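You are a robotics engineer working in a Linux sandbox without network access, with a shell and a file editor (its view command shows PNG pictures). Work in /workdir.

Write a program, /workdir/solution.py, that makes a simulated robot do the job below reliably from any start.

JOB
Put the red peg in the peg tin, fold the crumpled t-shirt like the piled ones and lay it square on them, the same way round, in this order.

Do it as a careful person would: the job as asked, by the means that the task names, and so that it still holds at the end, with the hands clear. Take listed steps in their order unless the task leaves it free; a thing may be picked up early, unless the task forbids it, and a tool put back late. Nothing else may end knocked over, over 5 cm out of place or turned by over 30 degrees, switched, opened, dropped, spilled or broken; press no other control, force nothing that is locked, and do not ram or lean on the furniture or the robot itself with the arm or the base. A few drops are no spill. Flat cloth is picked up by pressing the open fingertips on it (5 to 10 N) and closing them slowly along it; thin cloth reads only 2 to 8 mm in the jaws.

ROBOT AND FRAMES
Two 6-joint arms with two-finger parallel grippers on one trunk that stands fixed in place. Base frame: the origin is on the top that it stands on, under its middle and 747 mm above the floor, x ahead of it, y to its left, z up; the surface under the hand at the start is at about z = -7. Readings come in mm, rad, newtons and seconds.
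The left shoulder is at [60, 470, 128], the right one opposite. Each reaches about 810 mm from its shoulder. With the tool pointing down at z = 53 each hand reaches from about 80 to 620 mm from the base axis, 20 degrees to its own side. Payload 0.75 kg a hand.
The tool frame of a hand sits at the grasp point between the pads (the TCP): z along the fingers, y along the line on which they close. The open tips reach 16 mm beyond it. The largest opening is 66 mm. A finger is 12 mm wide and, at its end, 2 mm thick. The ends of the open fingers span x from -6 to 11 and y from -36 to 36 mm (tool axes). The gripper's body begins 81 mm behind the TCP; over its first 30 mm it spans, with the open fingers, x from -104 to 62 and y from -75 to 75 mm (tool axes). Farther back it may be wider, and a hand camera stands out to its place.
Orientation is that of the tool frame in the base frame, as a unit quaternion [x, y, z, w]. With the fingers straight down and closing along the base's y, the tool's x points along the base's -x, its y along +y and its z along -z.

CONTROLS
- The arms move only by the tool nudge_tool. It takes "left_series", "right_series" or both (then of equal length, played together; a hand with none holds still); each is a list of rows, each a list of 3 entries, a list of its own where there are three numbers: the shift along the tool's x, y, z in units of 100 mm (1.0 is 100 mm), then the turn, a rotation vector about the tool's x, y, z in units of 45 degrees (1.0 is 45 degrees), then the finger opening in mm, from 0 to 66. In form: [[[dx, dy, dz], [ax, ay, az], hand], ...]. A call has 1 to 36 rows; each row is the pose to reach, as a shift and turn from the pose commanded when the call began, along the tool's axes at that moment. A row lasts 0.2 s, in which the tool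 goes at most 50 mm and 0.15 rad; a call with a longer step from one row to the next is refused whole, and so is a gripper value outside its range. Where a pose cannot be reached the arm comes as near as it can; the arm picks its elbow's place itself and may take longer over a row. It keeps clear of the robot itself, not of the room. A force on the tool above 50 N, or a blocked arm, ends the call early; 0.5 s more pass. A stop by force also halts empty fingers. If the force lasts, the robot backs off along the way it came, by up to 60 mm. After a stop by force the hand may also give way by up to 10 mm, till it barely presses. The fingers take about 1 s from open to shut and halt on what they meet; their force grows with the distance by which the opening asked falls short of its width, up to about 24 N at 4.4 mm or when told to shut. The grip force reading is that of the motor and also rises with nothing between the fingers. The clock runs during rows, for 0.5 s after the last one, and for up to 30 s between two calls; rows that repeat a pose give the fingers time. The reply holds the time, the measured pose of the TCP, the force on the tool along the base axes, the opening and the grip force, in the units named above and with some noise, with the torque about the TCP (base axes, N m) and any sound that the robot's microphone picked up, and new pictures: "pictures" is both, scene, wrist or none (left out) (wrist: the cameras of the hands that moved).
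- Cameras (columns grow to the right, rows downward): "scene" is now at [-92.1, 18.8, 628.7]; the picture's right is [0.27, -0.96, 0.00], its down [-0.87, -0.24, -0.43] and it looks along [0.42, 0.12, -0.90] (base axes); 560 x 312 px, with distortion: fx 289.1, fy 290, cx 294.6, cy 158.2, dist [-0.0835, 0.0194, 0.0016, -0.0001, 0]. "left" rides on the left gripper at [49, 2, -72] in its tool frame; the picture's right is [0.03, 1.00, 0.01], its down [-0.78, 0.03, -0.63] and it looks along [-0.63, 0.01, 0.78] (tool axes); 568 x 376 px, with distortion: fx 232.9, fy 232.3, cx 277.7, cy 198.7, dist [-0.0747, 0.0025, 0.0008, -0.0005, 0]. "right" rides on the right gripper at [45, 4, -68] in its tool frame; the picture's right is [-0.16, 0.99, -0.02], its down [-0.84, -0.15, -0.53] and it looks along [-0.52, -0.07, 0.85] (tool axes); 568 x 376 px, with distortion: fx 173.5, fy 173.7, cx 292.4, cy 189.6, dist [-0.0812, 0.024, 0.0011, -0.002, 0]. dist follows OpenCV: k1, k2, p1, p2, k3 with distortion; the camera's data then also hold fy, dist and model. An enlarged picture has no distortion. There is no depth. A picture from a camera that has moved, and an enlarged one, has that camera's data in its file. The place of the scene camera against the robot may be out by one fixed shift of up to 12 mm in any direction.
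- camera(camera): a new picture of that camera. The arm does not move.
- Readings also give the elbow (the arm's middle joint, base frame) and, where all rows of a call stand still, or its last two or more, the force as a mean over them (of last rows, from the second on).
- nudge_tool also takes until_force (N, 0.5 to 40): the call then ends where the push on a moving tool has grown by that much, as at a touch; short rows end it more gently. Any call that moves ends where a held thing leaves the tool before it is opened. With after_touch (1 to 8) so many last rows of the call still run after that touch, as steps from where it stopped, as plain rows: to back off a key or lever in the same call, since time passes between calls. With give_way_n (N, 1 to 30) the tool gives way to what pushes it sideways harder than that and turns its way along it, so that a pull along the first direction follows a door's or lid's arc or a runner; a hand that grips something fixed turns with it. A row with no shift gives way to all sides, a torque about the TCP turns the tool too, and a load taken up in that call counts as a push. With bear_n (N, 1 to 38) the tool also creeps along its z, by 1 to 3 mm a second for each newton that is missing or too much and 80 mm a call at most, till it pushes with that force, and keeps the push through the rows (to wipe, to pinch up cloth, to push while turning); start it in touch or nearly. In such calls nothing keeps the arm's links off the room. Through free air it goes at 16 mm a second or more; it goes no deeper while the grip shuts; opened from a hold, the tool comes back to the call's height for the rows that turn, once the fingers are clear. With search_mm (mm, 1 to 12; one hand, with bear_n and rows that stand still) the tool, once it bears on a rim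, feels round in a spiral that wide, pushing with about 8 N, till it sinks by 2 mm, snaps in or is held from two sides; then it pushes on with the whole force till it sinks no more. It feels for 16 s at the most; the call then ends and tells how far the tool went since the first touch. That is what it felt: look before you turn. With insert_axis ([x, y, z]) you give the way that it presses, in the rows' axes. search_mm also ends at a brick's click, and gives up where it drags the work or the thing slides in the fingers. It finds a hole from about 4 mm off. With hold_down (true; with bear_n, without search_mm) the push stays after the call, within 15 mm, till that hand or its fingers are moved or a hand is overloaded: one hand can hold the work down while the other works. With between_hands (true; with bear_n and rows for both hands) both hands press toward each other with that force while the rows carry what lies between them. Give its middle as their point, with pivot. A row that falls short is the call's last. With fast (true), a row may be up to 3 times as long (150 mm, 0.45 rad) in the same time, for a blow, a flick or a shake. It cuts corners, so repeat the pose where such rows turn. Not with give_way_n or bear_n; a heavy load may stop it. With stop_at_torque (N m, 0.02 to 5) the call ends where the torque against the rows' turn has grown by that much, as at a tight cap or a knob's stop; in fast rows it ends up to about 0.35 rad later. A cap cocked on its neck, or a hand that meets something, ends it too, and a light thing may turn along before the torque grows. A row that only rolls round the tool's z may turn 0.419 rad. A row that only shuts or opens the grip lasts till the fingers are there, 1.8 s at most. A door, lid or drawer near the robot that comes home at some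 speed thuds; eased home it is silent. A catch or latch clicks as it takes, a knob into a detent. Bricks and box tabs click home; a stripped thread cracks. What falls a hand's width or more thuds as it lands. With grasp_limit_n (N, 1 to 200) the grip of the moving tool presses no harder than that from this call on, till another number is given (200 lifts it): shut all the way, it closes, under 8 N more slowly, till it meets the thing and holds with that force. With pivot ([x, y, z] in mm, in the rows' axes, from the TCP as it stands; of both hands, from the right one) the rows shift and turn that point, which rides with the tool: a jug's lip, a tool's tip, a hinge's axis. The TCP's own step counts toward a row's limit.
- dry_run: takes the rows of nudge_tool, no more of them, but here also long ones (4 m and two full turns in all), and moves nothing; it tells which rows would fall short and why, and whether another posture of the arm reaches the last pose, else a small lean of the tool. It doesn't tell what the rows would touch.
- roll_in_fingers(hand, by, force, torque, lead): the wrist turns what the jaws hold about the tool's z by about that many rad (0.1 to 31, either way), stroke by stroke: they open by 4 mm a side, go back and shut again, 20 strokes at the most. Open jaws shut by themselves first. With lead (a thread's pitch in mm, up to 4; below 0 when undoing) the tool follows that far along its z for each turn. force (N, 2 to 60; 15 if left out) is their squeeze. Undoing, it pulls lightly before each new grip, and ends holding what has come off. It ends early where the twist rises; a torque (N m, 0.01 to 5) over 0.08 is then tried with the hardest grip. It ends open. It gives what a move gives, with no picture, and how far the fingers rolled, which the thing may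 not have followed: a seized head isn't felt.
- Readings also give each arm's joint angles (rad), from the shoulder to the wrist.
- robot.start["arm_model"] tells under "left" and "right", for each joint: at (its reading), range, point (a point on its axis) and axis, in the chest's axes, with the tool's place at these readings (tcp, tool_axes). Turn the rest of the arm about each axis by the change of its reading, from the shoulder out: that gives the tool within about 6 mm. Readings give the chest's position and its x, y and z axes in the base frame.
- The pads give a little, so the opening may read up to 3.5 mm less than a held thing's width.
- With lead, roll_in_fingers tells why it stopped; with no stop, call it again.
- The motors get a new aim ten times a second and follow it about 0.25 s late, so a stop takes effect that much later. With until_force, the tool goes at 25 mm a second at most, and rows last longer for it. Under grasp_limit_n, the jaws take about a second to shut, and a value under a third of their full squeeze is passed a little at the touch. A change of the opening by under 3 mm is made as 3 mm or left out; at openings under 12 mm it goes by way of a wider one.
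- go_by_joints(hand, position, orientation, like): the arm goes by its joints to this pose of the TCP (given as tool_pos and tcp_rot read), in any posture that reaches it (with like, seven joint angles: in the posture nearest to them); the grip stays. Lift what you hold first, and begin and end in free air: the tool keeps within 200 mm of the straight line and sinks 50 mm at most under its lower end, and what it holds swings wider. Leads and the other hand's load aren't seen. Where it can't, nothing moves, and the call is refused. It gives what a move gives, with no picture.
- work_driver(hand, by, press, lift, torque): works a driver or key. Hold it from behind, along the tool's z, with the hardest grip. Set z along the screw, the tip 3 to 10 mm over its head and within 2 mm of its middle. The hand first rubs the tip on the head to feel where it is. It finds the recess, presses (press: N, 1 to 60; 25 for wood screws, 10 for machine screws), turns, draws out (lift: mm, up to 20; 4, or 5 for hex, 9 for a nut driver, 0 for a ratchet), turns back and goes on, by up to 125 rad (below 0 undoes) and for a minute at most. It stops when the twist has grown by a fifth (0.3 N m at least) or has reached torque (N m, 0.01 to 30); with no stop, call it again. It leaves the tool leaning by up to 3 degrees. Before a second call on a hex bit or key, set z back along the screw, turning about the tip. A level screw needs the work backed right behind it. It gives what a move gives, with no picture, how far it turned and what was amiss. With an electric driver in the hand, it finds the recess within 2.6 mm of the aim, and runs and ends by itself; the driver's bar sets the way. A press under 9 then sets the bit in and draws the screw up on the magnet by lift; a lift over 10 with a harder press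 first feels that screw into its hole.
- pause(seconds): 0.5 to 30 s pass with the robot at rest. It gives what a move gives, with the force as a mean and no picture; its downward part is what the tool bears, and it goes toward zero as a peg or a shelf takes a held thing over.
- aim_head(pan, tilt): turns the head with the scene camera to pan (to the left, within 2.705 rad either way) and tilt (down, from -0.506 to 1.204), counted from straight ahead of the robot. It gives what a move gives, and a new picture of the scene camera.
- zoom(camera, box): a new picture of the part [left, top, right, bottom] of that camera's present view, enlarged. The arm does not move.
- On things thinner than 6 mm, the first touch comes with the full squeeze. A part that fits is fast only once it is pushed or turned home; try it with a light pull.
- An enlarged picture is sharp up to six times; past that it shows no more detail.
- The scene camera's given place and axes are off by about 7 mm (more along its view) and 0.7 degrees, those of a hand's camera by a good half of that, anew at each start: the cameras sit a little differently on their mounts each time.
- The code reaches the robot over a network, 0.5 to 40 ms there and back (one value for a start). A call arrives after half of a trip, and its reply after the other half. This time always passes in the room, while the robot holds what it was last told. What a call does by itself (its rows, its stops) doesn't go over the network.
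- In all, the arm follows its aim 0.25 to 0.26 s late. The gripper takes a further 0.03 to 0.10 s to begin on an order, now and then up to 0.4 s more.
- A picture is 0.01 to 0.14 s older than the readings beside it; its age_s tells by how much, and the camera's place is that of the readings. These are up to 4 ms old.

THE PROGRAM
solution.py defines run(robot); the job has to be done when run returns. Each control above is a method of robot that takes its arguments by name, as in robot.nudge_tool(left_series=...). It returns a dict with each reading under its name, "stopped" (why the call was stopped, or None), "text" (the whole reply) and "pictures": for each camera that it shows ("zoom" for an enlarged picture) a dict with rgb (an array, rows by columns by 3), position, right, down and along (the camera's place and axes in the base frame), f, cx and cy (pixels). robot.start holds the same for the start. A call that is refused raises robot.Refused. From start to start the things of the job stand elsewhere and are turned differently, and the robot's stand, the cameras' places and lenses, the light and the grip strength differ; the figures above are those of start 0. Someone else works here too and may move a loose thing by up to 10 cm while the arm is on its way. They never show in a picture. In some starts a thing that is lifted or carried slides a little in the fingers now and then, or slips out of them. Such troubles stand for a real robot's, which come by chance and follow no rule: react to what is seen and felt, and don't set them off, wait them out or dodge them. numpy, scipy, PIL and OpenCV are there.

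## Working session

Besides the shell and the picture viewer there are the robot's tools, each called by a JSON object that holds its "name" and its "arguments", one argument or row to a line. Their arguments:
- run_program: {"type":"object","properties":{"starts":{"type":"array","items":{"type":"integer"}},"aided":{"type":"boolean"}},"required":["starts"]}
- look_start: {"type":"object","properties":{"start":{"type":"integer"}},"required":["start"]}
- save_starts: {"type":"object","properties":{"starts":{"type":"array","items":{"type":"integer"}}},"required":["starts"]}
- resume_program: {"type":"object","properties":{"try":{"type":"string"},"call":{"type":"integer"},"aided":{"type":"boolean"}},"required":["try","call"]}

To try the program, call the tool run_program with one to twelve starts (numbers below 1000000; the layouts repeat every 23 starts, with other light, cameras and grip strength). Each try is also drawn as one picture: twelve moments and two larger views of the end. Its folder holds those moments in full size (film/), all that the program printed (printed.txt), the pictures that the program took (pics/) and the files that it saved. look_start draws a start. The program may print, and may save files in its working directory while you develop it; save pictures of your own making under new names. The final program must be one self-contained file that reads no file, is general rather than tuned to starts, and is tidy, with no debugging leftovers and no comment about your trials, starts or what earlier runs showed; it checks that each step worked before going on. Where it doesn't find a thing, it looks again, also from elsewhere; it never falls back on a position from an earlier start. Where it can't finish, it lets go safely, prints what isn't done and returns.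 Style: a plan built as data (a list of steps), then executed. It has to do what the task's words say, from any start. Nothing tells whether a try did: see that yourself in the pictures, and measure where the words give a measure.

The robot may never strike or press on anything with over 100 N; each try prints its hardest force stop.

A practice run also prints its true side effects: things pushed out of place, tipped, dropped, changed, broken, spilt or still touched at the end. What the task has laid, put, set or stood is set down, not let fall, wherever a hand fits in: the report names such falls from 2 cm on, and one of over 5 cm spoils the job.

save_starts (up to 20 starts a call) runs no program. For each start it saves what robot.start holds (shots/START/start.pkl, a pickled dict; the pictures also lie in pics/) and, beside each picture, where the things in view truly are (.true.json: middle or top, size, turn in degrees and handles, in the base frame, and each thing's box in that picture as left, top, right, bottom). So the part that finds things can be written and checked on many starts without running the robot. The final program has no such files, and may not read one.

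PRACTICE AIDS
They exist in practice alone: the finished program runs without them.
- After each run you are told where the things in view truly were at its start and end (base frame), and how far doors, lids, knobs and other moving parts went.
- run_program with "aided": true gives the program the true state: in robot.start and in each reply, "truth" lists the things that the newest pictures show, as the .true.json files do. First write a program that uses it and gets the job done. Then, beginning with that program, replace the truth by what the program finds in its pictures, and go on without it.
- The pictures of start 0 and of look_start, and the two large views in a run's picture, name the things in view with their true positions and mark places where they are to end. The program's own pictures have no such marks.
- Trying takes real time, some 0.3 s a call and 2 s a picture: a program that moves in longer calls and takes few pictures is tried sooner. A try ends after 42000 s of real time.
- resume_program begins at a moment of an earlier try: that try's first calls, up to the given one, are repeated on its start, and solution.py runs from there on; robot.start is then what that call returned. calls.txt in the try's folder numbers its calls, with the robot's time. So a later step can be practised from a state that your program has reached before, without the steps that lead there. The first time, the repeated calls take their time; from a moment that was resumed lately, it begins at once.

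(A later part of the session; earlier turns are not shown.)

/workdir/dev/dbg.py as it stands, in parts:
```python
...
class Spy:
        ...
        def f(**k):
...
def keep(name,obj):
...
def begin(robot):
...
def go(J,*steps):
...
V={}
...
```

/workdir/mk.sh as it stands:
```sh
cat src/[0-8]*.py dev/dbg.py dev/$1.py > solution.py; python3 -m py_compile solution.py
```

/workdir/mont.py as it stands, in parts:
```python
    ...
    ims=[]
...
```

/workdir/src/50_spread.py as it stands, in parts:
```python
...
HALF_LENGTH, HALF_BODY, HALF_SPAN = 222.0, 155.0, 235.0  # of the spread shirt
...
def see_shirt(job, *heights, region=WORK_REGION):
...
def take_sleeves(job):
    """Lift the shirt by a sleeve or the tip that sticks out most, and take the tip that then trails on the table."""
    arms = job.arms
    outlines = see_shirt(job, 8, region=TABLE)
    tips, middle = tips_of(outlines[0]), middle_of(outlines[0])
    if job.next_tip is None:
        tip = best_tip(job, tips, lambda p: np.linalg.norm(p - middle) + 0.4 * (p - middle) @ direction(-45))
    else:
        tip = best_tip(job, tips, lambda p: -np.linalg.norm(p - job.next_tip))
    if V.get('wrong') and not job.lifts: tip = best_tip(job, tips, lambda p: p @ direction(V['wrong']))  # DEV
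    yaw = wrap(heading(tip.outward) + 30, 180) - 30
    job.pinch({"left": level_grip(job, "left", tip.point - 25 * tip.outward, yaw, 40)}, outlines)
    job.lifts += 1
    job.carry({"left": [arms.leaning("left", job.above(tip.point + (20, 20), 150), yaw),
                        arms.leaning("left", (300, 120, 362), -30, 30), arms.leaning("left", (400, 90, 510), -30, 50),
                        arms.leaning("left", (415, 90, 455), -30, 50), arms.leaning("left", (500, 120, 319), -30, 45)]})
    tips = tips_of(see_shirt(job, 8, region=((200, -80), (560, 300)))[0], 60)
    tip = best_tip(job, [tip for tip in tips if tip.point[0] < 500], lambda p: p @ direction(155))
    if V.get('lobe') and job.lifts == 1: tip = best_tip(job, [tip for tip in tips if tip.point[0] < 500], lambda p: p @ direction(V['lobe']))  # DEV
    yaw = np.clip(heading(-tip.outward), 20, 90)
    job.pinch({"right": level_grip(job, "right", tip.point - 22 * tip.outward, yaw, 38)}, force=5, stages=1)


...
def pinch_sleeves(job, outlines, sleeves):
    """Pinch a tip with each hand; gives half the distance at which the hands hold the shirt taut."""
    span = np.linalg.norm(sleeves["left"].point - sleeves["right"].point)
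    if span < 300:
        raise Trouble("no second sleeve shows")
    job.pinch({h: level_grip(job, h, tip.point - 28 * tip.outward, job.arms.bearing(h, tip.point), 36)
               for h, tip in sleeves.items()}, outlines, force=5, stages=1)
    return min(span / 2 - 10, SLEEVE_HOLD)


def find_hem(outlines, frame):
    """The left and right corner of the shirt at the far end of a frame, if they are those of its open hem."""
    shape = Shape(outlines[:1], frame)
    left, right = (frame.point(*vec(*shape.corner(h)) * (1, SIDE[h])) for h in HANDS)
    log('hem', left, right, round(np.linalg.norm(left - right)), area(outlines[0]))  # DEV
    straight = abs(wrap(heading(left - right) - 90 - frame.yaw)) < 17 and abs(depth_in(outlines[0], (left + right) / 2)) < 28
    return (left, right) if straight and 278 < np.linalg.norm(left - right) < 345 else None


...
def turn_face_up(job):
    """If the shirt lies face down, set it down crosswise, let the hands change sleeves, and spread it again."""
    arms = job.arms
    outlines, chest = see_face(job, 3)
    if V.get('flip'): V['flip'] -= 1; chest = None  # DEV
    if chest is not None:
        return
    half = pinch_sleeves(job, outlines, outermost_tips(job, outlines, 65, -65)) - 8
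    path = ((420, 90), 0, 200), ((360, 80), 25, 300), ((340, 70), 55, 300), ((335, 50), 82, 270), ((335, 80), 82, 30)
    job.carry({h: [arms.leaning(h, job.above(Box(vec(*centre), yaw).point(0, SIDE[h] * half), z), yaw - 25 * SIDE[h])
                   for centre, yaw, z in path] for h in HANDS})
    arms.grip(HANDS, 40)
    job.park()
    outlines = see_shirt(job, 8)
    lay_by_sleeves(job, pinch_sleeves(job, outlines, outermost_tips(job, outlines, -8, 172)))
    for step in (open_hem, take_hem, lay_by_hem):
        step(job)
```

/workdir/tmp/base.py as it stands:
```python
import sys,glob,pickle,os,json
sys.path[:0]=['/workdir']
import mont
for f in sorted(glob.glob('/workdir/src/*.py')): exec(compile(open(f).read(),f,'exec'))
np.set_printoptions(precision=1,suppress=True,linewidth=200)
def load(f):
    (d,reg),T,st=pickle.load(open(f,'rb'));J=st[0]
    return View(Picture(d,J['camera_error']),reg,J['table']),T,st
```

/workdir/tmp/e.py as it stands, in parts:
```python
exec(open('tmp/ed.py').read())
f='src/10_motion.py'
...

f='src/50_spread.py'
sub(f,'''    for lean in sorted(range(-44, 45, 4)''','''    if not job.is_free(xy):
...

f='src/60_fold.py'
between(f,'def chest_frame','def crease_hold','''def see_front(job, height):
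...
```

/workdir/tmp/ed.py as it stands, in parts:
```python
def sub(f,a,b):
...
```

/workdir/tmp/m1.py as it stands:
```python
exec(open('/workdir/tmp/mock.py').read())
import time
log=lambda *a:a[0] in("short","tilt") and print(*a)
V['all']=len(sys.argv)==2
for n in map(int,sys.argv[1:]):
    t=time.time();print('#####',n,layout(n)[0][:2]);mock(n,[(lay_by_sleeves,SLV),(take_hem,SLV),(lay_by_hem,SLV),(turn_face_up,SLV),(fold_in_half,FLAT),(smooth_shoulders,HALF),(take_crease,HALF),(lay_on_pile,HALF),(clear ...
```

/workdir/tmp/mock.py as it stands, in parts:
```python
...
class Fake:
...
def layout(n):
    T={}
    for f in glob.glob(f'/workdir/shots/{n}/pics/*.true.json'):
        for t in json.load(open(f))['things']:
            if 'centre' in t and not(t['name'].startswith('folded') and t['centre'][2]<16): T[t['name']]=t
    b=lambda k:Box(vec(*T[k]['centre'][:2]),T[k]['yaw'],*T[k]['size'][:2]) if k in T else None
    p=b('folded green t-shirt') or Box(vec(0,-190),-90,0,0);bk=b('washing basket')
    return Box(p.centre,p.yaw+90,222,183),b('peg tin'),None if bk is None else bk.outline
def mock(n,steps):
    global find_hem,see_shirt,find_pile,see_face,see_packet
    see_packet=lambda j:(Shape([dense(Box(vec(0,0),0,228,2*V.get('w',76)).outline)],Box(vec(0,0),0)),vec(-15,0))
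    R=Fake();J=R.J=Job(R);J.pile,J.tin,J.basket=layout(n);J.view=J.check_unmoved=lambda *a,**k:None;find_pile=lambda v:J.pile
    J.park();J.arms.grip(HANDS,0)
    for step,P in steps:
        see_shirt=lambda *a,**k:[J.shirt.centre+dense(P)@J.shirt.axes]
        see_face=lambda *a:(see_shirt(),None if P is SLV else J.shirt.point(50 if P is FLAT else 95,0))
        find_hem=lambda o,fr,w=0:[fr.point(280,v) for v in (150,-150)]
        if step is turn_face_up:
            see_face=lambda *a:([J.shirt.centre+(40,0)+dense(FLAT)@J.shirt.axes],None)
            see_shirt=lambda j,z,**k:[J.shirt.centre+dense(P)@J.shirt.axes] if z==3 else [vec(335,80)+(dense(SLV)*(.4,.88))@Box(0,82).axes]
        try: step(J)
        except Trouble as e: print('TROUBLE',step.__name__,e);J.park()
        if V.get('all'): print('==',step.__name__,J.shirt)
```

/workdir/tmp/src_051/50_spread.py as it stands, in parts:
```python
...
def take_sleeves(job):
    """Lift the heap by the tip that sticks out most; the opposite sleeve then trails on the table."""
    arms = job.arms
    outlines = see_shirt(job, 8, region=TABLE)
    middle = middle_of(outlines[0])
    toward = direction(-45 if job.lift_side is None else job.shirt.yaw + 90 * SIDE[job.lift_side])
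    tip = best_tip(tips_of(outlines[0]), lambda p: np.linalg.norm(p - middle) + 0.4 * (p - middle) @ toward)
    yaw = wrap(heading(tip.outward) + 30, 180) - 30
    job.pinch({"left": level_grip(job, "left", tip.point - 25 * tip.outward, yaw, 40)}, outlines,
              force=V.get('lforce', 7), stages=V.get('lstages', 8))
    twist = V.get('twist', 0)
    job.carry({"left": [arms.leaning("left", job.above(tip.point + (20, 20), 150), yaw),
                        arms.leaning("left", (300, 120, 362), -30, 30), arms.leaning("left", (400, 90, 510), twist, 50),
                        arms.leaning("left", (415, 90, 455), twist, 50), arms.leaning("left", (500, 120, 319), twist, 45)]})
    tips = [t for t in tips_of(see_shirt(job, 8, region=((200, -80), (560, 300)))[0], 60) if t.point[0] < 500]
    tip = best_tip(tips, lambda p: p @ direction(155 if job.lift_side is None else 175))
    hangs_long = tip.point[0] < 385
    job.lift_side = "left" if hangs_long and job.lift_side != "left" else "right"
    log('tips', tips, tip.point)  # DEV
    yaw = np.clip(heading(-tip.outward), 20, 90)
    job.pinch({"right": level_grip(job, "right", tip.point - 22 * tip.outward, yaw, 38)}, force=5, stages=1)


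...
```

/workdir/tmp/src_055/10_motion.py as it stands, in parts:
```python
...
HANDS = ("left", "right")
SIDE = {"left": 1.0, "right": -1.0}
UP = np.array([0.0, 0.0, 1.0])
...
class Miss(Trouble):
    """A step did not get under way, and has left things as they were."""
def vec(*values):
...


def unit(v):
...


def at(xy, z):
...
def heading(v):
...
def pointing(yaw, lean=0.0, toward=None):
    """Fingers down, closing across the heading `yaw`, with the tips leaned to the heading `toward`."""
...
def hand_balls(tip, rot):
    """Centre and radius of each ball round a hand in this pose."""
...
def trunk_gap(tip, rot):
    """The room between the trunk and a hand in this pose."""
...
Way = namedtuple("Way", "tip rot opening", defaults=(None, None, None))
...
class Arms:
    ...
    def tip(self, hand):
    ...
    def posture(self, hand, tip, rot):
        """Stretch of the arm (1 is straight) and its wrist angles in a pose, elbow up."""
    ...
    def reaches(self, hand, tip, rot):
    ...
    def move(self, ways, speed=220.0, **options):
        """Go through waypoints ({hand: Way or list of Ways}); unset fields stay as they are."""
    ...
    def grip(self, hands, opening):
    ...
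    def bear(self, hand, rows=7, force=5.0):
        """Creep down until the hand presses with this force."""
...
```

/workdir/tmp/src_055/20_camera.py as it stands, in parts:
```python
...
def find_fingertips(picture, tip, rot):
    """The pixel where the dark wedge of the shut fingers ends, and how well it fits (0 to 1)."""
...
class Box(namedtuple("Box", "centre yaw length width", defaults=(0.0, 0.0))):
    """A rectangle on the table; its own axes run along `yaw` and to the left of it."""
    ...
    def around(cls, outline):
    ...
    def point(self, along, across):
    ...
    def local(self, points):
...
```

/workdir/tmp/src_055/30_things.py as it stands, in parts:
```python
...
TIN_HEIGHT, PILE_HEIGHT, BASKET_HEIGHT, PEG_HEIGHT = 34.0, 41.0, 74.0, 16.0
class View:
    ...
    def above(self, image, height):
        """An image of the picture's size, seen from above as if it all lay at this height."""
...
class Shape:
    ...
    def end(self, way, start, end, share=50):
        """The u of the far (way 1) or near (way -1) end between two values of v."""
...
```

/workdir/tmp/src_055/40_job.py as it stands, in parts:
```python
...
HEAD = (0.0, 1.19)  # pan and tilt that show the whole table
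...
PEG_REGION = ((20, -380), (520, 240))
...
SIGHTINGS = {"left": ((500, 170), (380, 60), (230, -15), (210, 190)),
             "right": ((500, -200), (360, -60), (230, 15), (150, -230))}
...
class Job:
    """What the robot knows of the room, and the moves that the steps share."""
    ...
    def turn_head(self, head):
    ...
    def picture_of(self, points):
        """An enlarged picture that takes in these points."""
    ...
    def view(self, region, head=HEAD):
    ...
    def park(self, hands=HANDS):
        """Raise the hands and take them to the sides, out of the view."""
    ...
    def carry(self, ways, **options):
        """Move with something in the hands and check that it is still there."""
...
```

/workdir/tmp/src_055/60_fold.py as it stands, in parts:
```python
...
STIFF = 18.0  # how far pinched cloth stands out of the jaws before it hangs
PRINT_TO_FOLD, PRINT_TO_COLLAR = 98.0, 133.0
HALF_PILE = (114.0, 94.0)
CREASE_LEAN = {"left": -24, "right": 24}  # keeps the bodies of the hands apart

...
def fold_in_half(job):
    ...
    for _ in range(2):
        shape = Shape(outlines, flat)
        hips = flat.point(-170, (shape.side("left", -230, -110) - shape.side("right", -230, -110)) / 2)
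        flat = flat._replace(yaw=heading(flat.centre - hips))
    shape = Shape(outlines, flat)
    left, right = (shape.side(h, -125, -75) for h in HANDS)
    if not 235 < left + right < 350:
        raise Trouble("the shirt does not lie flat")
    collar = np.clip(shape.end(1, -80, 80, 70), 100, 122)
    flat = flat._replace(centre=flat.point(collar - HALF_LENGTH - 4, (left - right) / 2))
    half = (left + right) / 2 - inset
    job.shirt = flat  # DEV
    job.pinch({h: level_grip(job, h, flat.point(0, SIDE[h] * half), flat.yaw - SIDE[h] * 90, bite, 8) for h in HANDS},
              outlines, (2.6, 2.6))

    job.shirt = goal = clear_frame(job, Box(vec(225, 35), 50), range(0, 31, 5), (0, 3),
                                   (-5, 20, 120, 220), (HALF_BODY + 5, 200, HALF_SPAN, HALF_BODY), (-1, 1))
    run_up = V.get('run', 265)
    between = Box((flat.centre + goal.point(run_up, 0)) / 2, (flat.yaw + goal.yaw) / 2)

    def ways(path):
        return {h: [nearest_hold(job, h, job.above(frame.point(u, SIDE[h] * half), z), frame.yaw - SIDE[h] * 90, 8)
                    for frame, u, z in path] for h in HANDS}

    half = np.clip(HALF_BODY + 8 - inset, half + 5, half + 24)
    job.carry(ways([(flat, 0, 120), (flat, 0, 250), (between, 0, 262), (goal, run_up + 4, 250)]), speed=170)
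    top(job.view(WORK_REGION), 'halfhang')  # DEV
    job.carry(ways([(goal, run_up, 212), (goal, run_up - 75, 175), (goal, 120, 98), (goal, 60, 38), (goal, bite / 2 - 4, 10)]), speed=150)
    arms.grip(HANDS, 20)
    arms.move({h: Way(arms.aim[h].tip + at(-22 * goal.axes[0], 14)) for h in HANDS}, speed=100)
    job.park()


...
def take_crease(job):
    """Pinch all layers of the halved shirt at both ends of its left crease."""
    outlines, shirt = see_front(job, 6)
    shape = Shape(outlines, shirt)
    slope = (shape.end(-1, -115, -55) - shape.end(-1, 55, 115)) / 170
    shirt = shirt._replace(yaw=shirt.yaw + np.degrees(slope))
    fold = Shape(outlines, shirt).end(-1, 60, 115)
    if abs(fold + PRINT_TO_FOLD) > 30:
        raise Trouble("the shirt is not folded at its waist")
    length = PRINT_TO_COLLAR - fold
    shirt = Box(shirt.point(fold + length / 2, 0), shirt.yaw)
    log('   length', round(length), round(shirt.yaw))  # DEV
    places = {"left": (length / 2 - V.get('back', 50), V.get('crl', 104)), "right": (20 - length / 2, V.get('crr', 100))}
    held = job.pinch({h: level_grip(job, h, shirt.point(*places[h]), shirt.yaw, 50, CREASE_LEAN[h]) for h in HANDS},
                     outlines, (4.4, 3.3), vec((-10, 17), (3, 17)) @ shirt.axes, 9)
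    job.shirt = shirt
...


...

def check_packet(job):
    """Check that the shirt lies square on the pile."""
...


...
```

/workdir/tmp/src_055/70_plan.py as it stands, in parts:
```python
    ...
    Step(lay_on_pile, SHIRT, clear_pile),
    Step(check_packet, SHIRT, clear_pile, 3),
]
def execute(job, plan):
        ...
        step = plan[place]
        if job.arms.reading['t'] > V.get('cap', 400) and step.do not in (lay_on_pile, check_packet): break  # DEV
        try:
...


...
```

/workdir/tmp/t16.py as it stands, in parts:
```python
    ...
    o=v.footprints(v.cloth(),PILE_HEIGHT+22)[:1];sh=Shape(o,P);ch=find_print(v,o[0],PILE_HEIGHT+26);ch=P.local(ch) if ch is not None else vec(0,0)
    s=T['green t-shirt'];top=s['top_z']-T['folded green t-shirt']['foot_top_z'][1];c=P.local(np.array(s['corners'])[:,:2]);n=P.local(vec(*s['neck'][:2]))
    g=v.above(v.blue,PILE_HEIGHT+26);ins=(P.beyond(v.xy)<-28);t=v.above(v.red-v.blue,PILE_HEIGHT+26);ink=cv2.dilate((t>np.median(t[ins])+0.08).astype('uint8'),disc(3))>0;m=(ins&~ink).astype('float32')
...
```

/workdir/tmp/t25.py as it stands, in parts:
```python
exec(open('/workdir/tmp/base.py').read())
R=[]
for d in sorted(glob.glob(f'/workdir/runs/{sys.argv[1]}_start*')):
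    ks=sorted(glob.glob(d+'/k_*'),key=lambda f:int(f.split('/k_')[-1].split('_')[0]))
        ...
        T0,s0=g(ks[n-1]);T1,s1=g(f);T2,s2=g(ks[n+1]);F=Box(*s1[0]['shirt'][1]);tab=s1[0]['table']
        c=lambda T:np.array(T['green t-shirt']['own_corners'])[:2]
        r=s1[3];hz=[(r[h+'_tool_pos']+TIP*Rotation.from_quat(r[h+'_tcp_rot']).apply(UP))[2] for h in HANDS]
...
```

```bash
cd /workdir; cat > tmp/t26.py <<'E'
exec(open('/workdir/tmp/base.py').read())
import re
i=lambda a:str(np.round(a).astype(int).tolist()).replace(' ','')
for d in sorted(glob.glob(f'/workdir/runs/{sys.argv[1]}_start*')):
    ks=sorted(glob.glob(d+'/k_*'),key=lambda f:int(f.split('/k_')[-1].split('_')[0]))
    fin=[f for f in ks if 'final' in f]
    if not fin: continue
    _,T,st=pickle.load(open(ks[0],'rb'));J=st[0];B=Box(*J['pile'][1]);tin=Box(*J['tin'][1])
    _,T2,s2=pickle.load(open(fin[0],'rb'));p0=T2['folded green t-shirt'];P=Box(vec(*p0['centre'][:2]),p0['yaw']+90)
    c=P.local(np.array(T2['green t-shirt']['corners'])[:,:2]);c=np.array([c[np.argmax(c@k)] for k in((1,1),(-1,1))])
    B2=Box(*s2[0]['pile'][1])
    print(d.split('/')[-1][9:],'pile',i(B.centre-T['folded green t-shirt']['centre'][:2]),i(B2.centre-P.centre),i(B2[2:]),'tin',i(tin.centre-T['peg tin']['centre'][:2]),'off',*[i(st[2][h][:2]) for h in HANDS],'cam',i(J['camera_error'][:3]),np.degrees(J['camera_error'][3:]),'tab',round(J['table']-(p0['foot_top_z'][1]-42)),'leftedge',i(c[:,1]))
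E
python3 tmp/t26.py '05[245]'
```

```text
367 pile [-1,0] [-1,0] [220,184] tin [5,-3] off [0,2] [0,-5] cam [-8,-7,-30] [ 0.3 -0.1 -0. ] tab 1 leftedge [96,81]
379 pile [-2,-3] [-1,-3] [218,182] tin [2,-6] off [3,5] [-6,-2] cam [15,-5,-2] [ 0.5 -0.   0.6] tab 1 leftedge [80,92]
460 pile [2,3] [3,3] [218,182] tin [6,0] off [1,0] [-2,0] cam [-5,-4,-2] [-0.  -0.3 -0.1] tab 0 leftedge [92,97]
487 pile [-2,-9] [-2,-9] [221,187] tin [2,-10] off [2,3] [-5,-4] cam [-2,-5,19] [-0.9  1.9 -0.1] tab -1 leftedge [87,82]
488 pile [3,3] [3,3] [220,185] tin [8,4] off [-3,-1] [4,0] cam [-10,4,3] [-0.   0.5  0. ] tab 0 leftedge [88,72]
501 pile [4,0] [4,0] [218,183] tin [6,0] off [-1,0] [1,0] cam [1,-1,2] [ 0.6 -0.  -0.1] tab 1 leftedge [91,85]
505 pile [-1,1] [-1,1] [220,184] tin [4,-1] off [2,3] [-1,-3] cam [3,8,-15] [ 0.1  0.7 -0.4] tab 1 leftedge [97,85]
508 pile [4,1] [4,1] [216,181] tin [6,0] off [0,1] [0,-1] cam [-5,0,2] [ 0.6 -0.3  0.1] tab 2 leftedge [73,94]
513 pile [4,9] [4,9] [216,178] tin [5,4] off [1,1] [-1,-1] cam [-5,2,4] [ 1.6 -0.4  0.9] tab 0 leftedge [111,88]
519 pile [4,-1] [4,0] [222,184] tin [10,-3] off [-1,-1] [2,0] cam [-8,1,-6] [ 0.7 -0.2 -1.5] tab 1 leftedge [85,82]
520 pile [7,-2] [6,-2] [216,183] tin [12,-2] off [-4,0] [3,1] cam [4,-2,9] [ 0.2  0.6 -0. ] tab -1 leftedge [88,69]
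483 pile [2,2] [3,2] [218,184] tin [6,0] off [1,0] [-1,0] cam [5,1,-2] [ 0.4 -0.2  0.4] tab 0 leftedge [79,93]
484 pile [4,4] [4,4] [219,184] tin [5,2] off [-2,-1] [3,1] cam [-3,3,-1] [-0.3  0.  -0.4] tab 2 leftedge [83,88]
485 pile [5,0] [5,0] [215,182] tin [-5,0] off [0,2] [1,-1] cam [7,5,2] [1.  0.2 0. ] tab 2 leftedge [100,89]
486 pile [2,1] [2,1] [218,183] tin [7,-2] off [0,0] [-2,0] cam [-2,-8,8] [-0.3  0.1  0.4] tab 0 leftedge [95,102]
489 pile [1,1] [1,1] [220,182] tin [5,-2] off [1,0] [-4,0] cam [1,-8,8] [-0.   0.   0.5] tab 0 leftedge [105,102]
490 pile [-3,10] [-3,10] [217,181] tin [-1,3] off [1,3] [0,-3] cam [-1,11,12] [ 0.9 -0.4  0.9] tab 0 leftedge [103,101]
491 pile [1,1] [0,0] [218,184] tin [6,0] off [0,4] [1,-2] cam [9,2,2] [ 0.3 -0.1  0.2] tab 0 leftedge [92,81]
492 pile [0,-1] [1,-3] [217,182] tin [6,-2] off [1,2] [-1,-3] cam [-2,4,7] [ 0.  -0.8 -0.3] tab 1 leftedge [89,95]
493 pile [3,3] [3,3] [217,183] tin [8,-1] off [-1,0] [0,-1] cam [-11,-4,6] [-0.2 -0.4  0.1] tab 0 leftedge [95,89]
496 pile [6,1] [4,-3] [217,180] tin [8,0] off [-1,-1] [0,1] cam [5,-5,5] [0.2 0.5 0.1] tab 1 leftedge [92,86]
506 pile [1,2] [1,2] [218,183] tin [7,-2] off [1,-1] [-1,0] cam [-3,-2,-3] [ 0.1 -0.5 -0.2] tab 0 leftedge [101,92]
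507 pile [5,4] [5,4] [218,182] tin [7,2] off [-4,-1] [2,0] cam [-6,-5,17] [-0.3 -0.3 -0.2] tab 1 leftedge [88,92]
509 pile [1,0] [1,0] [220,184] tin [6,-5] off [1,0] [0,0] cam [-2,2,-10] [ 0.  -0.5  0.1] tab 0 leftedge [79,89]
510 pile [-7,-13] [-7,-13] [224,189] tin [4,-10] off [3,4] [-3,-2] cam [11,0,-3] [-0.7  0.6  0.1] tab -1 leftedge [77,70]
511 pile [-2,2] [-2,2] [223,188] tin [5,2] off [-5,0] [2,0] cam [-10,-8,15] [-0.4 -0.3 -0.8] tab 0 leftedge [107,82]
512 pile [2,1] [2,1] [221,183] tin [7,-3] off [3,0] [-3,0] cam [6,1,6] [-0.5 -0.   0.3] tab 0 leftedge [99,89]
514 pile [4,0] [4,0] [216,182] tin [7,0] off [1,2] [1,-3] cam [-7,10,-12] [ 0.4 -0.3  0.3] tab 0 leftedge [106,82]
515 pile [2,0] [2,0] [218,182] tin [5,-3] off [0,1] [-2,-1] cam [2,-11,10] [ 0.5 -0.3  0.1] tab 1 leftedge [95,98]
516 pile [1,2] [1,2] [217,184] tin [7,-1] off [-1,1] [1,-1] cam [1,0,18] [0.  0.1 1. ] tab 0 leftedge [93,92]
```

```bash
cd /workdir; python3 - <<'E'
exec(open('tmp/ed.py').read())
f='src/60_fold.py'
sub(f,"""    collar = np.clip(shape.end(1, -80, 80, 70), 100, 122)
    flat = flat._replace(centre=flat.point(collar - HALF_LENGTH - 4, (left - right) / 2))
""","""    collar = np.clip(shape.end(1, -80, 80, 70), 100, 122)
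    flat = flat._replace(centre=flat.point((collar - HALF_LENGTH - PRINT_TO_FOLD) / 2, (left - right) / 2))
""")
sub(f,"PRINT_TO_FOLD, PRINT_TO_COLLAR = 98.0, 133.0","PRINT_TO_FOLD, PRINT_TO_COLLAR = 95.0, 133.0")
sub(f,"""    job.carry(ways([(goal, run_up, 212), (goal, run_up - 75, 175), (goal, 120, 98), (goal, 60, 38), (goal, bite / 2 - 4, 10)]), speed=150)
""","""    path = (run_up, 218), (run_up - 105, 160), (105, 92), (58, 38), (bite / 2 - 4, 10)
    job.carry(ways([(goal, u, z) for u, z in path]), speed=150)
""")
sub(f,"V.get('back', 50)","V.get('back', 54)")
sub(f,"(4.4, 3.3), vec((-10, 17), (3, 17))","(5.3, 3.6), vec((-12, 14), (3, 14))")
sub(f,"def check_packet(job):",'''def pat_packet(job):
    """Press the folds of the laid shirt flat with the open fingertips."""
    arms, pile = job.arms, job.pile
    for place in PATS:
        over = job.above(pile.point(*place), PILE_HEIGHT)
        if not arms.move({"right": [Way(over + 80 * UP, pointing(pile.yaw), 58), Way(over + 42 * UP)]}):
            raise Miss("the hand did not get to its place")
        arms.bear("right", rows=14, force=V.get('pat', 6))
        arms.move({"right": Way(over + 80 * UP)}, speed=120)
    job.park(["right"])


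def check_packet(job):''')
sub(f,"CREASE_LEAN = {","PATS = ((70, -38), (0, -38), (-72, -38), (-76, 38), (0, 38), (70, 38))\nCREASE_LEAN = {")
f='src/50_spread.py'
sub(f,"""               for h, tip in sleeves.items()}, outlines, force=5, stages=1)""","""               for h, tip in sleeves.items()}, outlines, steps=[-14 * sleeves[h].outward for h in HANDS], force=5, stages=1)""")
sub(f,"""yaw, 40)}, outlines)""","""yaw, 40)}, outlines,
              steps=[-10 * tip.outward] * 2)""")
sub(f,"""yaw, 38)}, force=5, stages=1)""","""yaw, 38)},
              steps=[-10 * tip.outward] * 2, force=5, stages=1)""")
sub(f,"outlines = see_shirt(job, 8)\n    lay_by","outlines = see_shirt(job, 8, 28)\n    lay_by")
sub(f,"frame.yaw)) < 17","frame.yaw)) < 22")
E
sed -i 's/(lay_on_pile,HALF),/(lay_on_pile,HALF),(pat_packet,HALF),/' tmp/m1.py; sed -i 's/    Step(check_packet, SHIRT, clear_pile, 3),/    Step(pat_packet, SHIRT, pat_packet),\n&/; s/(lay_on_pile, check_packet)/(lay_on_pile, pat_packet, check_packet)/' src/70_plan.py; python3 tmp/m1.py 0 13 6 9 5 2 | grep -v 'tilt right\|^short'; grep -h '^hem' runs/05[245]*/log.txt | python3 -c "
import sys,re,numpy as np
R=[]
for l in sys.stdin:
    a=list(map(float,re.findall(r'-?[\d.]+',l)));R.append((round(np.degrees(np.arctan2(a[1]-a[3],a[0]-a[2]))-90),round(a[4]),round(a[5]/1000) if len(a)>5 else 0))
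print(sorted(set(r for r in R if abs(r[0])>9 and 270<r[1]<350)))"
```

```text
##### 0 (array([  36., -235.]), -3.0)
[(-183, 285, 95), (-182, 311, 103), (-181, 314, 130), (-180, 300, 113), (-180, 316, 98), (-91, 314, 72), (-91, 323, 53), (-90, 290, 55), (-89, 299, 51), (-87, 318, 71), (-13, 323, 119), (-12, 322, 119), (-11, 322, 127), (10, 307, 117), (10, 308, 98), (10, 313, 117), (11, 313, 106), (15, 309, 118)]Traceback (most recent call last):
  File "/workdir/tmp/m1.py", line 6, in <module>
    t=time.time();print('#####',n,layout(n)[0][:2]);mock(n,[(lay_by_sleeves,SLV),(take_hem,SLV),(lay_by_hem,SLV),(turn_face_up,SLV),(fold_in_half,FLAT),(smooth_shoulders,HALF),(take_crease,HALF),(lay_on_pile,HALF),(pat_packet,HALF),(clear_pile,HALF)]);print(round(time.time()-t,1))
                                                    ~~~~^^^^^^^^^^^^^^^^^^^^^^^^^^^^^^^^^^^^^^^^^^^^^^^^^^^^^^^^^^^^^^^^^^^^^^^^^^^^^^^^^^^^^^^^^^^^^^^^^^^^^^^^^^^^^^^^^^^^^^^^^^^^^^^^^^^^^^^^^^^^^^^^^^^^^^^^^^^^^^^^^^^^^^^^^^^^^^^^^^^^^^^^^^^^^^^^^^^
  File "<string>", line 50, in mock
  File "/workdir/src/50_spread.py", line 181, in turn_face_up
    outlines = see_shirt(job, 8, 28)
TypeError: mock.<locals>.<lambda>() takes 2 positional arguments but 3 were given
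```

```bash
cd /workdir; sed -i 's/lambda j,z,\*\*k/lambda j,z,*a,**k/' tmp/mock.py; python3 tmp/m1.py 0 13 6 9 5 2 | grep -v 'tilt right\|^short'
cat > dev/f5.py <<'E'
def sightings(J,hand):
    cam=J.overview['position'];S=SIDE[hand]
    spots=list(SIGHTINGS[hand])+([(110,-150),(230,-150)] if hand=='left' else [(-20,-180),(60,-270)])
    for spot in spots:
        sight=at(spot,130)-cam;slant=np.degrees(np.arccos(-unit(sight)[2]))
        for sp in (-150,-110,-70,-35,0,35,70,110,150):
            rot=Rotation.from_rotvec(np.radians(sp)*unit(sight))*pointing(heading(sight),54-slant,heading(sight)+180);t=at(spot,130)
            if J.arms.reaches(hand,t,rot) and J.arms.posture(hand,t,rot).bend>0.4 and trunk_gap(t,rot)>15 and min(c[2]-r for c,r in hand_balls(t,rot))>95: yield spot,sp,t,rot
def run(robot):
    J=begin(robot);A=J.arms;log(V);D=[]
    J.turn_head(HEAD);A.grip(HANDS,0);J.park()
    for hand in HANDS:
        for spot,sp,t,rot in sightings(J,hand):
            if not A.move({hand:Way(t,rot)}): continue
            tip=A.tip(hand);p=J.picture_of([tip+(x,y,0) for x in(-55,55) for y in(-55,55)])
            px,fit=find_fingertips(p,tip,A.rot(hand));D.append((hand,spot,sp,tip,A.rot(hand).as_quat(),A.reading[hand+'_joint angles'],p.data,px,fit))
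        J.park([hand])
    keep('cal',D);go(J,survey);keep('views',[J.view(r).picture.data for r in (around(J.pile.centre,165),around(J.tin.centre,110),PEG_REGION)])
E
cat > tmp/t27.py <<'E'
exec(open('/workdir/tmp/mock.py').read());exec(open('/workdir/dev/f5.py').read())
R=Fake();J=R.J=Job(R);J.overview=dict(position=vec(-90,0,625))
for h in HANDS: print(h,[(s,sp) for s,sp,t,r in sightings(J,h)])
E
python3 tmp/t27.py
```

```text
##### 0 (array([  36., -235.]), -3.0)
1.6
##### 13 (array([ -18., -229.]), -1.0)
1.5
##### 6 (array([   0., -190.]), 0)
1.3
##### 9 (array([  57., -188.]), 0.0)
1.3
##### 5 (array([  39., -248.]), 6.0)
tilt left [ 273. -212.  386.] -24 -8 -60 -80
  ! ['lay_on_pile:178', 'drape:147'] left [ 115. -182.  108.] str 0.974 roll 1.23 bend 0.32 spin 1.02 trunk 101 step 0.40
1.6
##### 2 (array([ 103., -227.]), 1.0)
tilt left [ 169. -330.  189.] -24 -8 -60 -80
  ! ['lay_on_pile:178', 'drape:147'] left [ 184. -168.  108.] str 0.973 roll 1.40 bend 0.28 spin 0.71 trunk 149 step 0.21
1.5
left [((500, 170), -70), ((500, 170), -35), ((500, 170), 0), ((380, 60), -35), ((380, 60), 0), ((230, -15), -35), ((230, -15), 0), ((210, 190), -70), ((210, 190), -35), ((210, 190), 0), ((210, 190), 35), ((110, -150), -70), ((230, -150), -70)]
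right [((500, -200), 0), ((500, -200), 35), ((500, -200), 70), ((360, -60), 0), ((360, -60), 35), ((230, 15), 0), ((230, 15), 35), ((150, -230), -70), ((150, -230), -35), ((150, -230), 0), ((150, -230), 35), ((150, -230), 70), ((-20, -180), -70), ((-20, -180), -35), ((-20, -180), 35), ((-20, -180), 70), ((60, -270), -70), ((60, -270), -35), ((60, -270), 0), ((60, -270), 35), ((60, -270), 70)]
```

```bash
cd /workdir; sh mk.sh f5
```

```text
(no output)
```

{"name": "run_program", "arguments": {
  "starts": [510,490,513,487,520,511,483,489,519,488],
  "aided": true
}}

```text
start 510: the program ran to its end; ended at 79 s after 75 calls; force stops 0; side effects: none; picture: runs/056_start510/film.png
truly, at the start (base frame, mm): red peg middle [286.0, 109.0, 3.0], turned 86.0 degrees; peg tin top [311.0, -159.0, -1.0], turned -94.0 degrees; green t-shirt middle [151.0, 206.0, 20.0], its own corners (two of the hem, then the upper outer ends) [[170.0, 207.0, -4.0], [116.0, 246.0, -4.0], [82.0, 271.0, 0.0], [240.0, 164.0, -4.0]], the middle of its top edge [105.0, 311.0, -4.0], 24% lying open; blue peg middle [332.0, -136.0, 8.0], turned -94.0 degrees; peg tin middle [311.0, -159.0, 13.0], turned -94.0 degrees; folded green t-shirt middle [35.0, -241.0, 26.0], turned -91.0 degrees; folded green t-shirt middle [45.0, -239.0, 5.0], turned -93.0 degrees
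truly, at the end (base frame, mm): red peg middle [286.0, 109.0, 3.0], turned 86.0 degrees; peg tin top [311.0, -159.0, -1.0], turned -94.0 degrees; green t-shirt middle [151.0, 206.0, 20.0], its own corners (two of the hem, then the upper outer ends) [[170.0, 207.0, -4.0], [116.0, 246.0, -4.0], [82.0, 271.0, 0.0], [240.0, 164.0, -4.0]], the middle of its top edge [105.0, 311.0, -4.0], 24% lying open; washing basket middle [414.0, 529.0, 30.0], turned 35.0 degrees; peg tin middle [311.0, -159.0, 13.0], turned -94.0 degrees; blue peg middle [332.0, -136.0, 8.0], turned -94.0 degrees; folded green t-shirt middle [35.0, -241.0, 26.0], turned -91.0 degrees; folded green t-shirt middle [45.0, -239.0, 5.0], turned -93.0 degrees

start 490: the program ran to its end; ended at 81 s after 75 calls; force stops 0; side effects: none; picture: runs/056_start490/film.png
truly, at the start (base frame, mm): red peg middle [196.0, 18.0, 5.0], turned -34.0 degrees; peg tin top [268.0, -249.0, 1.0], turned -118.0 degrees; green t-shirt middle [102.0, 216.0, 23.0], its own corners (two of the hem, then the upper outer ends) [[120.0, 216.0, -1.0], [69.0, 259.0, -1.0], [37.0, 286.0, 3.0], [188.0, 169.0, -2.0]], the middle of its top edge [63.0, 325.0, -1.0], 24% lying open; blue peg middle [297.0, -235.0, 9.0], turned -118.0 degrees; peg tin middle [268.0, -249.0, 14.0], turned -118.0 degrees; folded green t-shirt middle [19.0, -199.0, 29.0], turned -93.0 degrees; folded green t-shirt middle [29.0, -195.0, 8.0], turned -96.0 degrees
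truly, at the end (base frame, mm): red peg middle [196.0, 18.0, 5.0], turned -34.0 degrees; peg tin top [268.0, -249.0, 1.0], turned -118.0 degrees; green t-shirt middle [102.0, 216.0, 23.0], its own corners (two of the hem, then the upper outer ends) [[120.0, 216.0, -1.0], [69.0, 259.0, -1.0], [37.0, 286.0, 3.0], [188.0, 169.0, -2.0]], the middle of its top edge [63.0, 325.0, -1.0], 24% lying open; peg tin middle [268.0, -249.0, 14.0], turned -118.0 degrees; blue peg middle [297.0, -235.0, 9.0], turned -118.0 degrees; washing basket middle [483.0, 600.0, 35.0], turned -4.0 degrees; folded green t-shirt middle [19.0, -199.0, 29.0], turned -93.0 degrees; folded green t-shirt middle [29.0, -195.0, 8.0], turned -96.0 degrees

start 513: the program ran to its end; ended at 82 s after 75 calls; force stops 0; side effects: none; picture: runs/056_start513/film.png
truly, at the start (base frame, mm): red peg middle [196.0, 18.0, 5.0], turned -34.0 degrees; peg tin top [268.0, -249.0, 1.0], turned -118.0 degrees; green t-shirt middle [102.0, 216.0, 23.0], its own corners (two of the hem, then the upper outer ends) [[120.0, 216.0, -1.0], [69.0, 259.0, -1.0], [37.0, 286.0, 3.0], [188.0, 169.0, -2.0]], the middle of its top edge [63.0, 325.0, -1.0], 24% lying open; blue peg middle [297.0, -235.0, 9.0], turned -118.0 degrees; peg tin middle [268.0, -249.0, 14.0], turned -118.0 degrees; folded green t-shirt middle [19.0, -199.0, 29.0], turned -93.0 degrees; folded green t-shirt middle [29.0, -195.0, 8.0], turned -96.0 degrees
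truly, at the end (base frame, mm): red peg middle [196.0, 18.0, 5.0], turned -34.0 degrees; peg tin top [268.0, -249.0, 1.0], turned -118.0 degrees; green t-shirt middle [102.0, 216.0, 23.0], its own corners (two of the hem, then the upper outer ends) [[120.0, 216.0, -1.0], [69.0, 259.0, -1.0], [37.0, 286.0, 3.0], [188.0, 169.0, -2.0]], the middle of its top edge [63.0, 325.0, -1.0], 24% lying open; peg tin middle [268.0, -249.0, 14.0], turned -118.0 degrees; blue peg middle [297.0, -235.0, 9.0], turned -118.0 degrees; washing basket middle [483.0, 600.0, 35.0], turned -4.0 degrees; folded green t-shirt middle [19.0, -199.0, 29.0], turned -93.0 degrees; folded green t-shirt middle [29.0, -195.0, 8.0], turned -96.0 degrees

start 487: the program ran to its end; ended at 82 s after 75 calls; force stops 0; side effects: none; picture: runs/056_start487/film.png
truly, at the start (base frame, mm): red peg middle [286.0, 109.0, 3.0], turned 86.0 degrees; peg tin top [311.0, -159.0, -1.0], turned -94.0 degrees; green t-shirt middle [151.0, 206.0, 20.0], its own corners (two of the hem, then the upper outer ends) [[170.0, 207.0, -4.0], [116.0, 246.0, -4.0], [82.0, 271.0, 0.0], [240.0, 164.0, -4.0]], the middle of its top edge [105.0, 311.0, -4.0], 24% lying open; blue peg middle [332.0, -136.0, 8.0], turned -94.0 degrees; peg tin middle [311.0, -159.0, 13.0], turned -94.0 degrees; washing basket middle [414.0, 529.0, 30.0], turned 35.0 degrees; folded green t-shirt middle [35.0, -241.0, 26.0], turned -91.0 degrees; folded green t-shirt middle [45.0, -239.0, 5.0], turned -93.0 degrees
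truly, at the end (base frame, mm): red peg middle [286.0, 109.0, 3.0], turned 86.0 degrees; peg tin top [311.0, -159.0, -1.0], turned -94.0 degrees; green t-shirt middle [151.0, 206.0, 20.0], its own corners (two of the hem, then the upper outer ends) [[170.0, 207.0, -4.0], [116.0, 246.0, -4.0], [82.0, 271.0, 0.0], [240.0, 164.0, -4.0]], the middle of its top edge [105.0, 311.0, -4.0], 24% lying open; washing basket middle [414.0, 529.0, 30.0], turned 35.0 degrees; peg tin middle [311.0, -159.0, 13.0], turned -94.0 degrees; blue peg middle [332.0, -136.0, 8.0], turned -94.0 degrees; folded green t-shirt middle [35.0, -241.0, 26.0], turned -91.0 degrees; folded green t-shirt middle [45.0, -239.0, 5.0], turned -93.0 degrees

start 520: the program ran to its end; ended at 79 s after 75 calls; force stops 0; side effects: none; picture: runs/056_start520/film.png
truly, at the start (base frame, mm): red peg middle [355.0, -21.0, 3.0], turned -76.0 degrees; peg tin top [333.0, -197.0, 0.0], turned -96.0 degrees; green t-shirt middle [205.0, 146.0, 21.0], its own corners (two of the hem, then the upper outer ends) [[220.0, 135.0, -3.0], [204.0, 199.0, -3.0], [193.0, 240.0, 1.0], [248.0, 57.0, -4.0]], the middle of its top edge [237.0, 256.0, -3.0], 24% lying open; blue peg middle [353.0, -174.0, 8.0], turned -96.0 degrees; peg tin middle [333.0, -197.0, 14.0], turned -96.0 degrees; folded green t-shirt middle [94.0, -218.0, 27.0], turned -92.0 degrees; folded green t-shirt middle [104.0, -218.0, 5.0], turned -95.0 degrees; washing basket middle [448.0, 605.0, 33.0], turned 10.0 degrees
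truly, at the end (base frame, mm): red peg middle [355.0, -21.0, 3.0], turned -76.0 degrees; peg tin top [333.0, -197.0, 0.0], turned -96.0 degrees; green t-shirt middle [205.0, 146.0, 21.0], its own corners (two of the hem, then the upper outer ends) [[220.0, 135.0, -3.0], [204.0, 199.0, -3.0], [193.0, 240.0, 1.0], [248.0, 57.0, -4.0]], the middle of its top edge [237.0, 256.0, -3.0], 24% lying open; washing basket middle [448.0, 605.0, 33.0], turned 10.0 degrees; peg tin middle [333.0, -197.0, 14.0], turned -96.0 degrees; blue peg middle [353.0, -174.0, 8.0], turned -96.0 degrees; folded green t-shirt middle [94.0, -218.0, 27.0], turned -92.0 degrees; folded green t-shirt middle [104.0, -218.0, 5.0], turned -95.0 degrees

start 511: the program ran to its end; ended at 81 s after 75 calls; force stops 0; side effects: none; picture: runs/056_start511/film.png
truly, at the start (base frame, mm): red peg middle [129.0, -20.0, 0.0], turned 166.0 degrees; peg tin top [283.0, -207.0, -4.0], turned -105.0 degrees; green t-shirt middle [121.0, 207.0, 18.0], its own corners (two of the hem, then the upper outer ends) [[136.0, 195.0, -7.0], [122.0, 260.0, -7.0], [113.0, 301.0, -3.0], [160.0, 116.0, -7.0]], the middle of its top edge [158.0, 316.0, -6.0], 24% lying open; blue peg middle [307.0, -189.0, 4.0], turned -105.0 degrees; peg tin middle [283.0, -207.0, 9.0], turned -105.0 degrees; folded green t-shirt middle [39.0, -248.0, 23.0], turned -84.0 degrees; folded green t-shirt middle [50.0, -242.0, 2.0], turned -86.0 degrees
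truly, at the end (base frame, mm): red peg middle [129.0, -20.0, 0.0], turned 166.0 degrees; peg tin top [283.0, -207.0, -4.0], turned -105.0 degrees; green t-shirt middle [121.0, 207.0, 18.0], its own corners (two of the hem, then the upper outer ends) [[136.0, 195.0, -7.0], [122.0, 260.0, -7.0], [113.0, 301.0, -3.0], [160.0, 116.0, -7.0]], the middle of its top edge [158.0, 316.0, -6.0], 24% lying open; washing basket middle [364.0, 581.0, 27.0], turned -55.0 degrees; peg tin middle [283.0, -207.0, 9.0], turned -105.0 degrees; blue peg middle [307.0, -189.0, 4.0], turned -105.0 degrees; folded green t-shirt middle [39.0, -248.0, 23.0], turned -84.0 degrees; folded green t-shirt middle [50.0, -242.0, 2.0], turned -86.0 degrees

start 483: the program ran to its end; ended at 80 s after 75 calls; force stops 0; side effects: none; picture: runs/056_start483/film.png
truly, at the start (base frame, mm): red peg middle [97.0, -35.0, 1.0], turned 22.0 degrees; peg tin top [259.0, -184.0, -3.0], turned -94.0 degrees; green t-shirt middle [123.0, 217.0, 18.0], its own corners (two of the hem, then the upper outer ends) [[137.0, 205.0, -6.0], [124.0, 270.0, -6.0], [116.0, 312.0, -2.0], [160.0, 126.0, -6.0]], the middle of its top edge [160.0, 326.0, -6.0], 24% lying open; blue peg middle [279.0, -161.0, 5.0], turned -94.0 degrees; peg tin middle [259.0, -184.0, 10.0], turned -94.0 degrees; folded green t-shirt middle [36.0, -235.0, 24.0], turned -93.0 degrees; folded green t-shirt middle [47.0, -231.0, 3.0], turned -95.0 degrees; washing basket middle [462.0, 547.0, 30.0], turned 11.0 degrees
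truly, at the end (base frame, mm): red peg middle [97.0, -35.0, 1.0], turned 22.0 degrees; peg tin top [259.0, -184.0, -3.0], turned -94.0 degrees; green t-shirt middle [123.0, 217.0, 18.0], its own corners (two of the hem, then the upper outer ends) [[137.0, 205.0, -6.0], [124.0, 270.0, -6.0], [116.0, 312.0, -2.0], [160.0, 126.0, -6.0]], the middle of its top edge [160.0, 326.0, -6.0], 24% lying open; washing basket middle [462.0, 547.0, 30.0], turned 11.0 degrees; peg tin middle [259.0, -184.0, 10.0], turned -94.0 degrees; blue peg middle [279.0, -161.0, 5.0], turned -94.0 degrees; folded green t-shirt middle [36.0, -235.0, 24.0], turned -93.0 degrees; folded green t-shirt middle [47.0, -231.0, 3.0], turned -95.0 degrees

start 489: the program ran to its end; ended at 81 s after 75 calls; force stops 0; side effects: none; picture: runs/056_start489/film.png
truly, at the start (base frame, mm): red peg middle [101.0, 33.0, 4.0], turned -149.0 degrees; peg tin top [231.0, -192.0, 1.0], turned -62.0 degrees; green t-shirt middle [137.0, 202.0, 22.0], its own corners (two of the hem, then the upper outer ends) [[155.0, 205.0, -2.0], [99.0, 240.0, -2.0], [63.0, 262.0, 2.0], [229.0, 167.0, -2.0]], the middle of its top edge [84.0, 304.0, -2.0], 24% lying open; blue peg middle [236.0, -159.0, 9.0], turned -62.0 degrees; peg tin middle [231.0, -192.0, 15.0], turned -62.0 degrees; washing basket middle [375.0, 583.0, 32.0], turned 6.0 degrees; folded green t-shirt middle [-1.0, -191.0, 28.0], turned -85.0 degrees; folded green t-shirt middle [10.0, -185.0, 7.0], turned -87.0 degrees
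truly, at the end (base frame, mm): red peg middle [101.0, 33.0, 4.0], turned -149.0 degrees; peg tin top [231.0, -192.0, 1.0], turned -62.0 degrees; green t-shirt middle [137.0, 202.0, 22.0], its own corners (two of the hem, then the upper outer ends) [[155.0, 205.0, -2.0], [99.0, 240.0, -2.0], [63.0, 262.0, 2.0], [229.0, 167.0, -2.0]], the middle of its top edge [84.0, 304.0, -2.0], 24% lying open; washing basket middle [375.0, 583.0, 32.0], turned 6.0 degrees; peg tin middle [231.0, -192.0, 15.0], turned -62.0 degrees; blue peg middle [236.0, -159.0, 9.0], turned -62.0 degrees; folded green t-shirt middle [-1.0, -191.0, 28.0], turned -85.0 degrees; folded green t-shirt middle [10.0, -185.0, 7.0], turned -87.0 degrees

start 519: the program ran to its end; ended at 80 s after 75 calls; force stops 0; side effects: none; picture: runs/056_start519/film.png
truly, at the start (base frame, mm): red peg middle [318.0, -11.0, 6.0], turned -63.0 degrees; peg tin top [234.0, -275.0, 3.0], turned -106.0 degrees; green t-shirt middle [171.0, 163.0, 24.0], its own corners (two of the hem, then the upper outer ends) [[190.0, 162.0, 0.0], [142.0, 208.0, 0.0], [111.0, 237.0, 4.0], [254.0, 110.0, -1.0]], the middle of its top edge [140.0, 274.0, 0.0], 24% lying open; blue peg middle [259.0, -255.0, 11.0], turned -106.0 degrees; peg tin middle [234.0, -275.0, 17.0], turned -106.0 degrees; folded green t-shirt middle [-18.0, -229.0, 29.0], turned -91.0 degrees; folded green t-shirt middle [-5.0, -222.0, 8.0], turned -93.0 degrees
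truly, at the end (base frame, mm): red peg middle [318.0, -11.0, 6.0], turned -63.0 degrees; peg tin top [234.0, -275.0, 3.0], turned -106.0 degrees; green t-shirt middle [171.0, 163.0, 24.0], its own corners (two of the hem, then the upper outer ends) [[190.0, 162.0, 0.0], [142.0, 208.0, 0.0], [111.0, 237.0, 4.0], [254.0, 110.0, -1.0]], the middle of its top edge [140.0, 274.0, 0.0], 24% lying open; washing basket middle [459.0, 440.0, 32.0], turned -22.0 degrees; peg tin middle [234.0, -275.0, 17.0], turned -106.0 degrees; blue peg middle [259.0, -255.0, 11.0], turned -106.0 degrees; folded green t-shirt middle [-18.0, -229.0, 29.0], turned -91.0 degrees; folded green t-shirt middle [-5.0, -222.0, 8.0], turned -93.0 degrees

start 488: the program ran to its end; ended at 81 s after 75 calls; force stops 0; side effects: none; picture: runs/056_start488/film.png
truly, at the start (base frame, mm): red peg middle [129.0, -20.0, 0.0], turned 166.0 degrees; peg tin top [283.0, -207.0, -4.0], turned -105.0 degrees; green t-shirt middle [121.0, 207.0, 18.0], its own corners (two of the hem, then the upper outer ends) [[136.0, 195.0, -7.0], [122.0, 260.0, -7.0], [113.0, 301.0, -3.0], [160.0, 116.0, -7.0]], the middle of its top edge [157.0, 316.0, -6.0], 24% lying open; blue peg middle [307.0, -189.0, 4.0], turned -105.0 degrees; peg tin middle [283.0, -207.0, 9.0], turned -105.0 degrees; folded green t-shirt middle [39.0, -248.0, 23.0], turned -84.0 degrees; folded green t-shirt middle [50.0, -242.0, 2.0], turned -86.0 degrees
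truly, at the end (base frame, mm): red peg middle [129.0, -20.0, 0.0], turned 166.0 degrees; peg tin top [283.0, -207.0, -4.0], turned -105.0 degrees; green t-shirt middle [121.0, 207.0, 18.0], its own corners (two of the hem, then the upper outer ends) [[136.0, 195.0, -7.0], [122.0, 260.0, -7.0], [113.0, 301.0, -3.0], [160.0, 116.0, -7.0]], the middle of its top edge [157.0, 316.0, -6.0], 24% lying open; washing basket middle [364.0, 581.0, 27.0], turned -55.0 degrees; peg tin middle [283.0, -207.0, 9.0], turned -105.0 degrees; blue peg middle [307.0, -189.0, 4.0], turned -105.0 degrees; folded green t-shirt middle [39.0, -248.0, 23.0], turned -84.0 degrees; folded green t-shirt middle [50.0, -242.0, 2.0], turned -86.0 degrees
```

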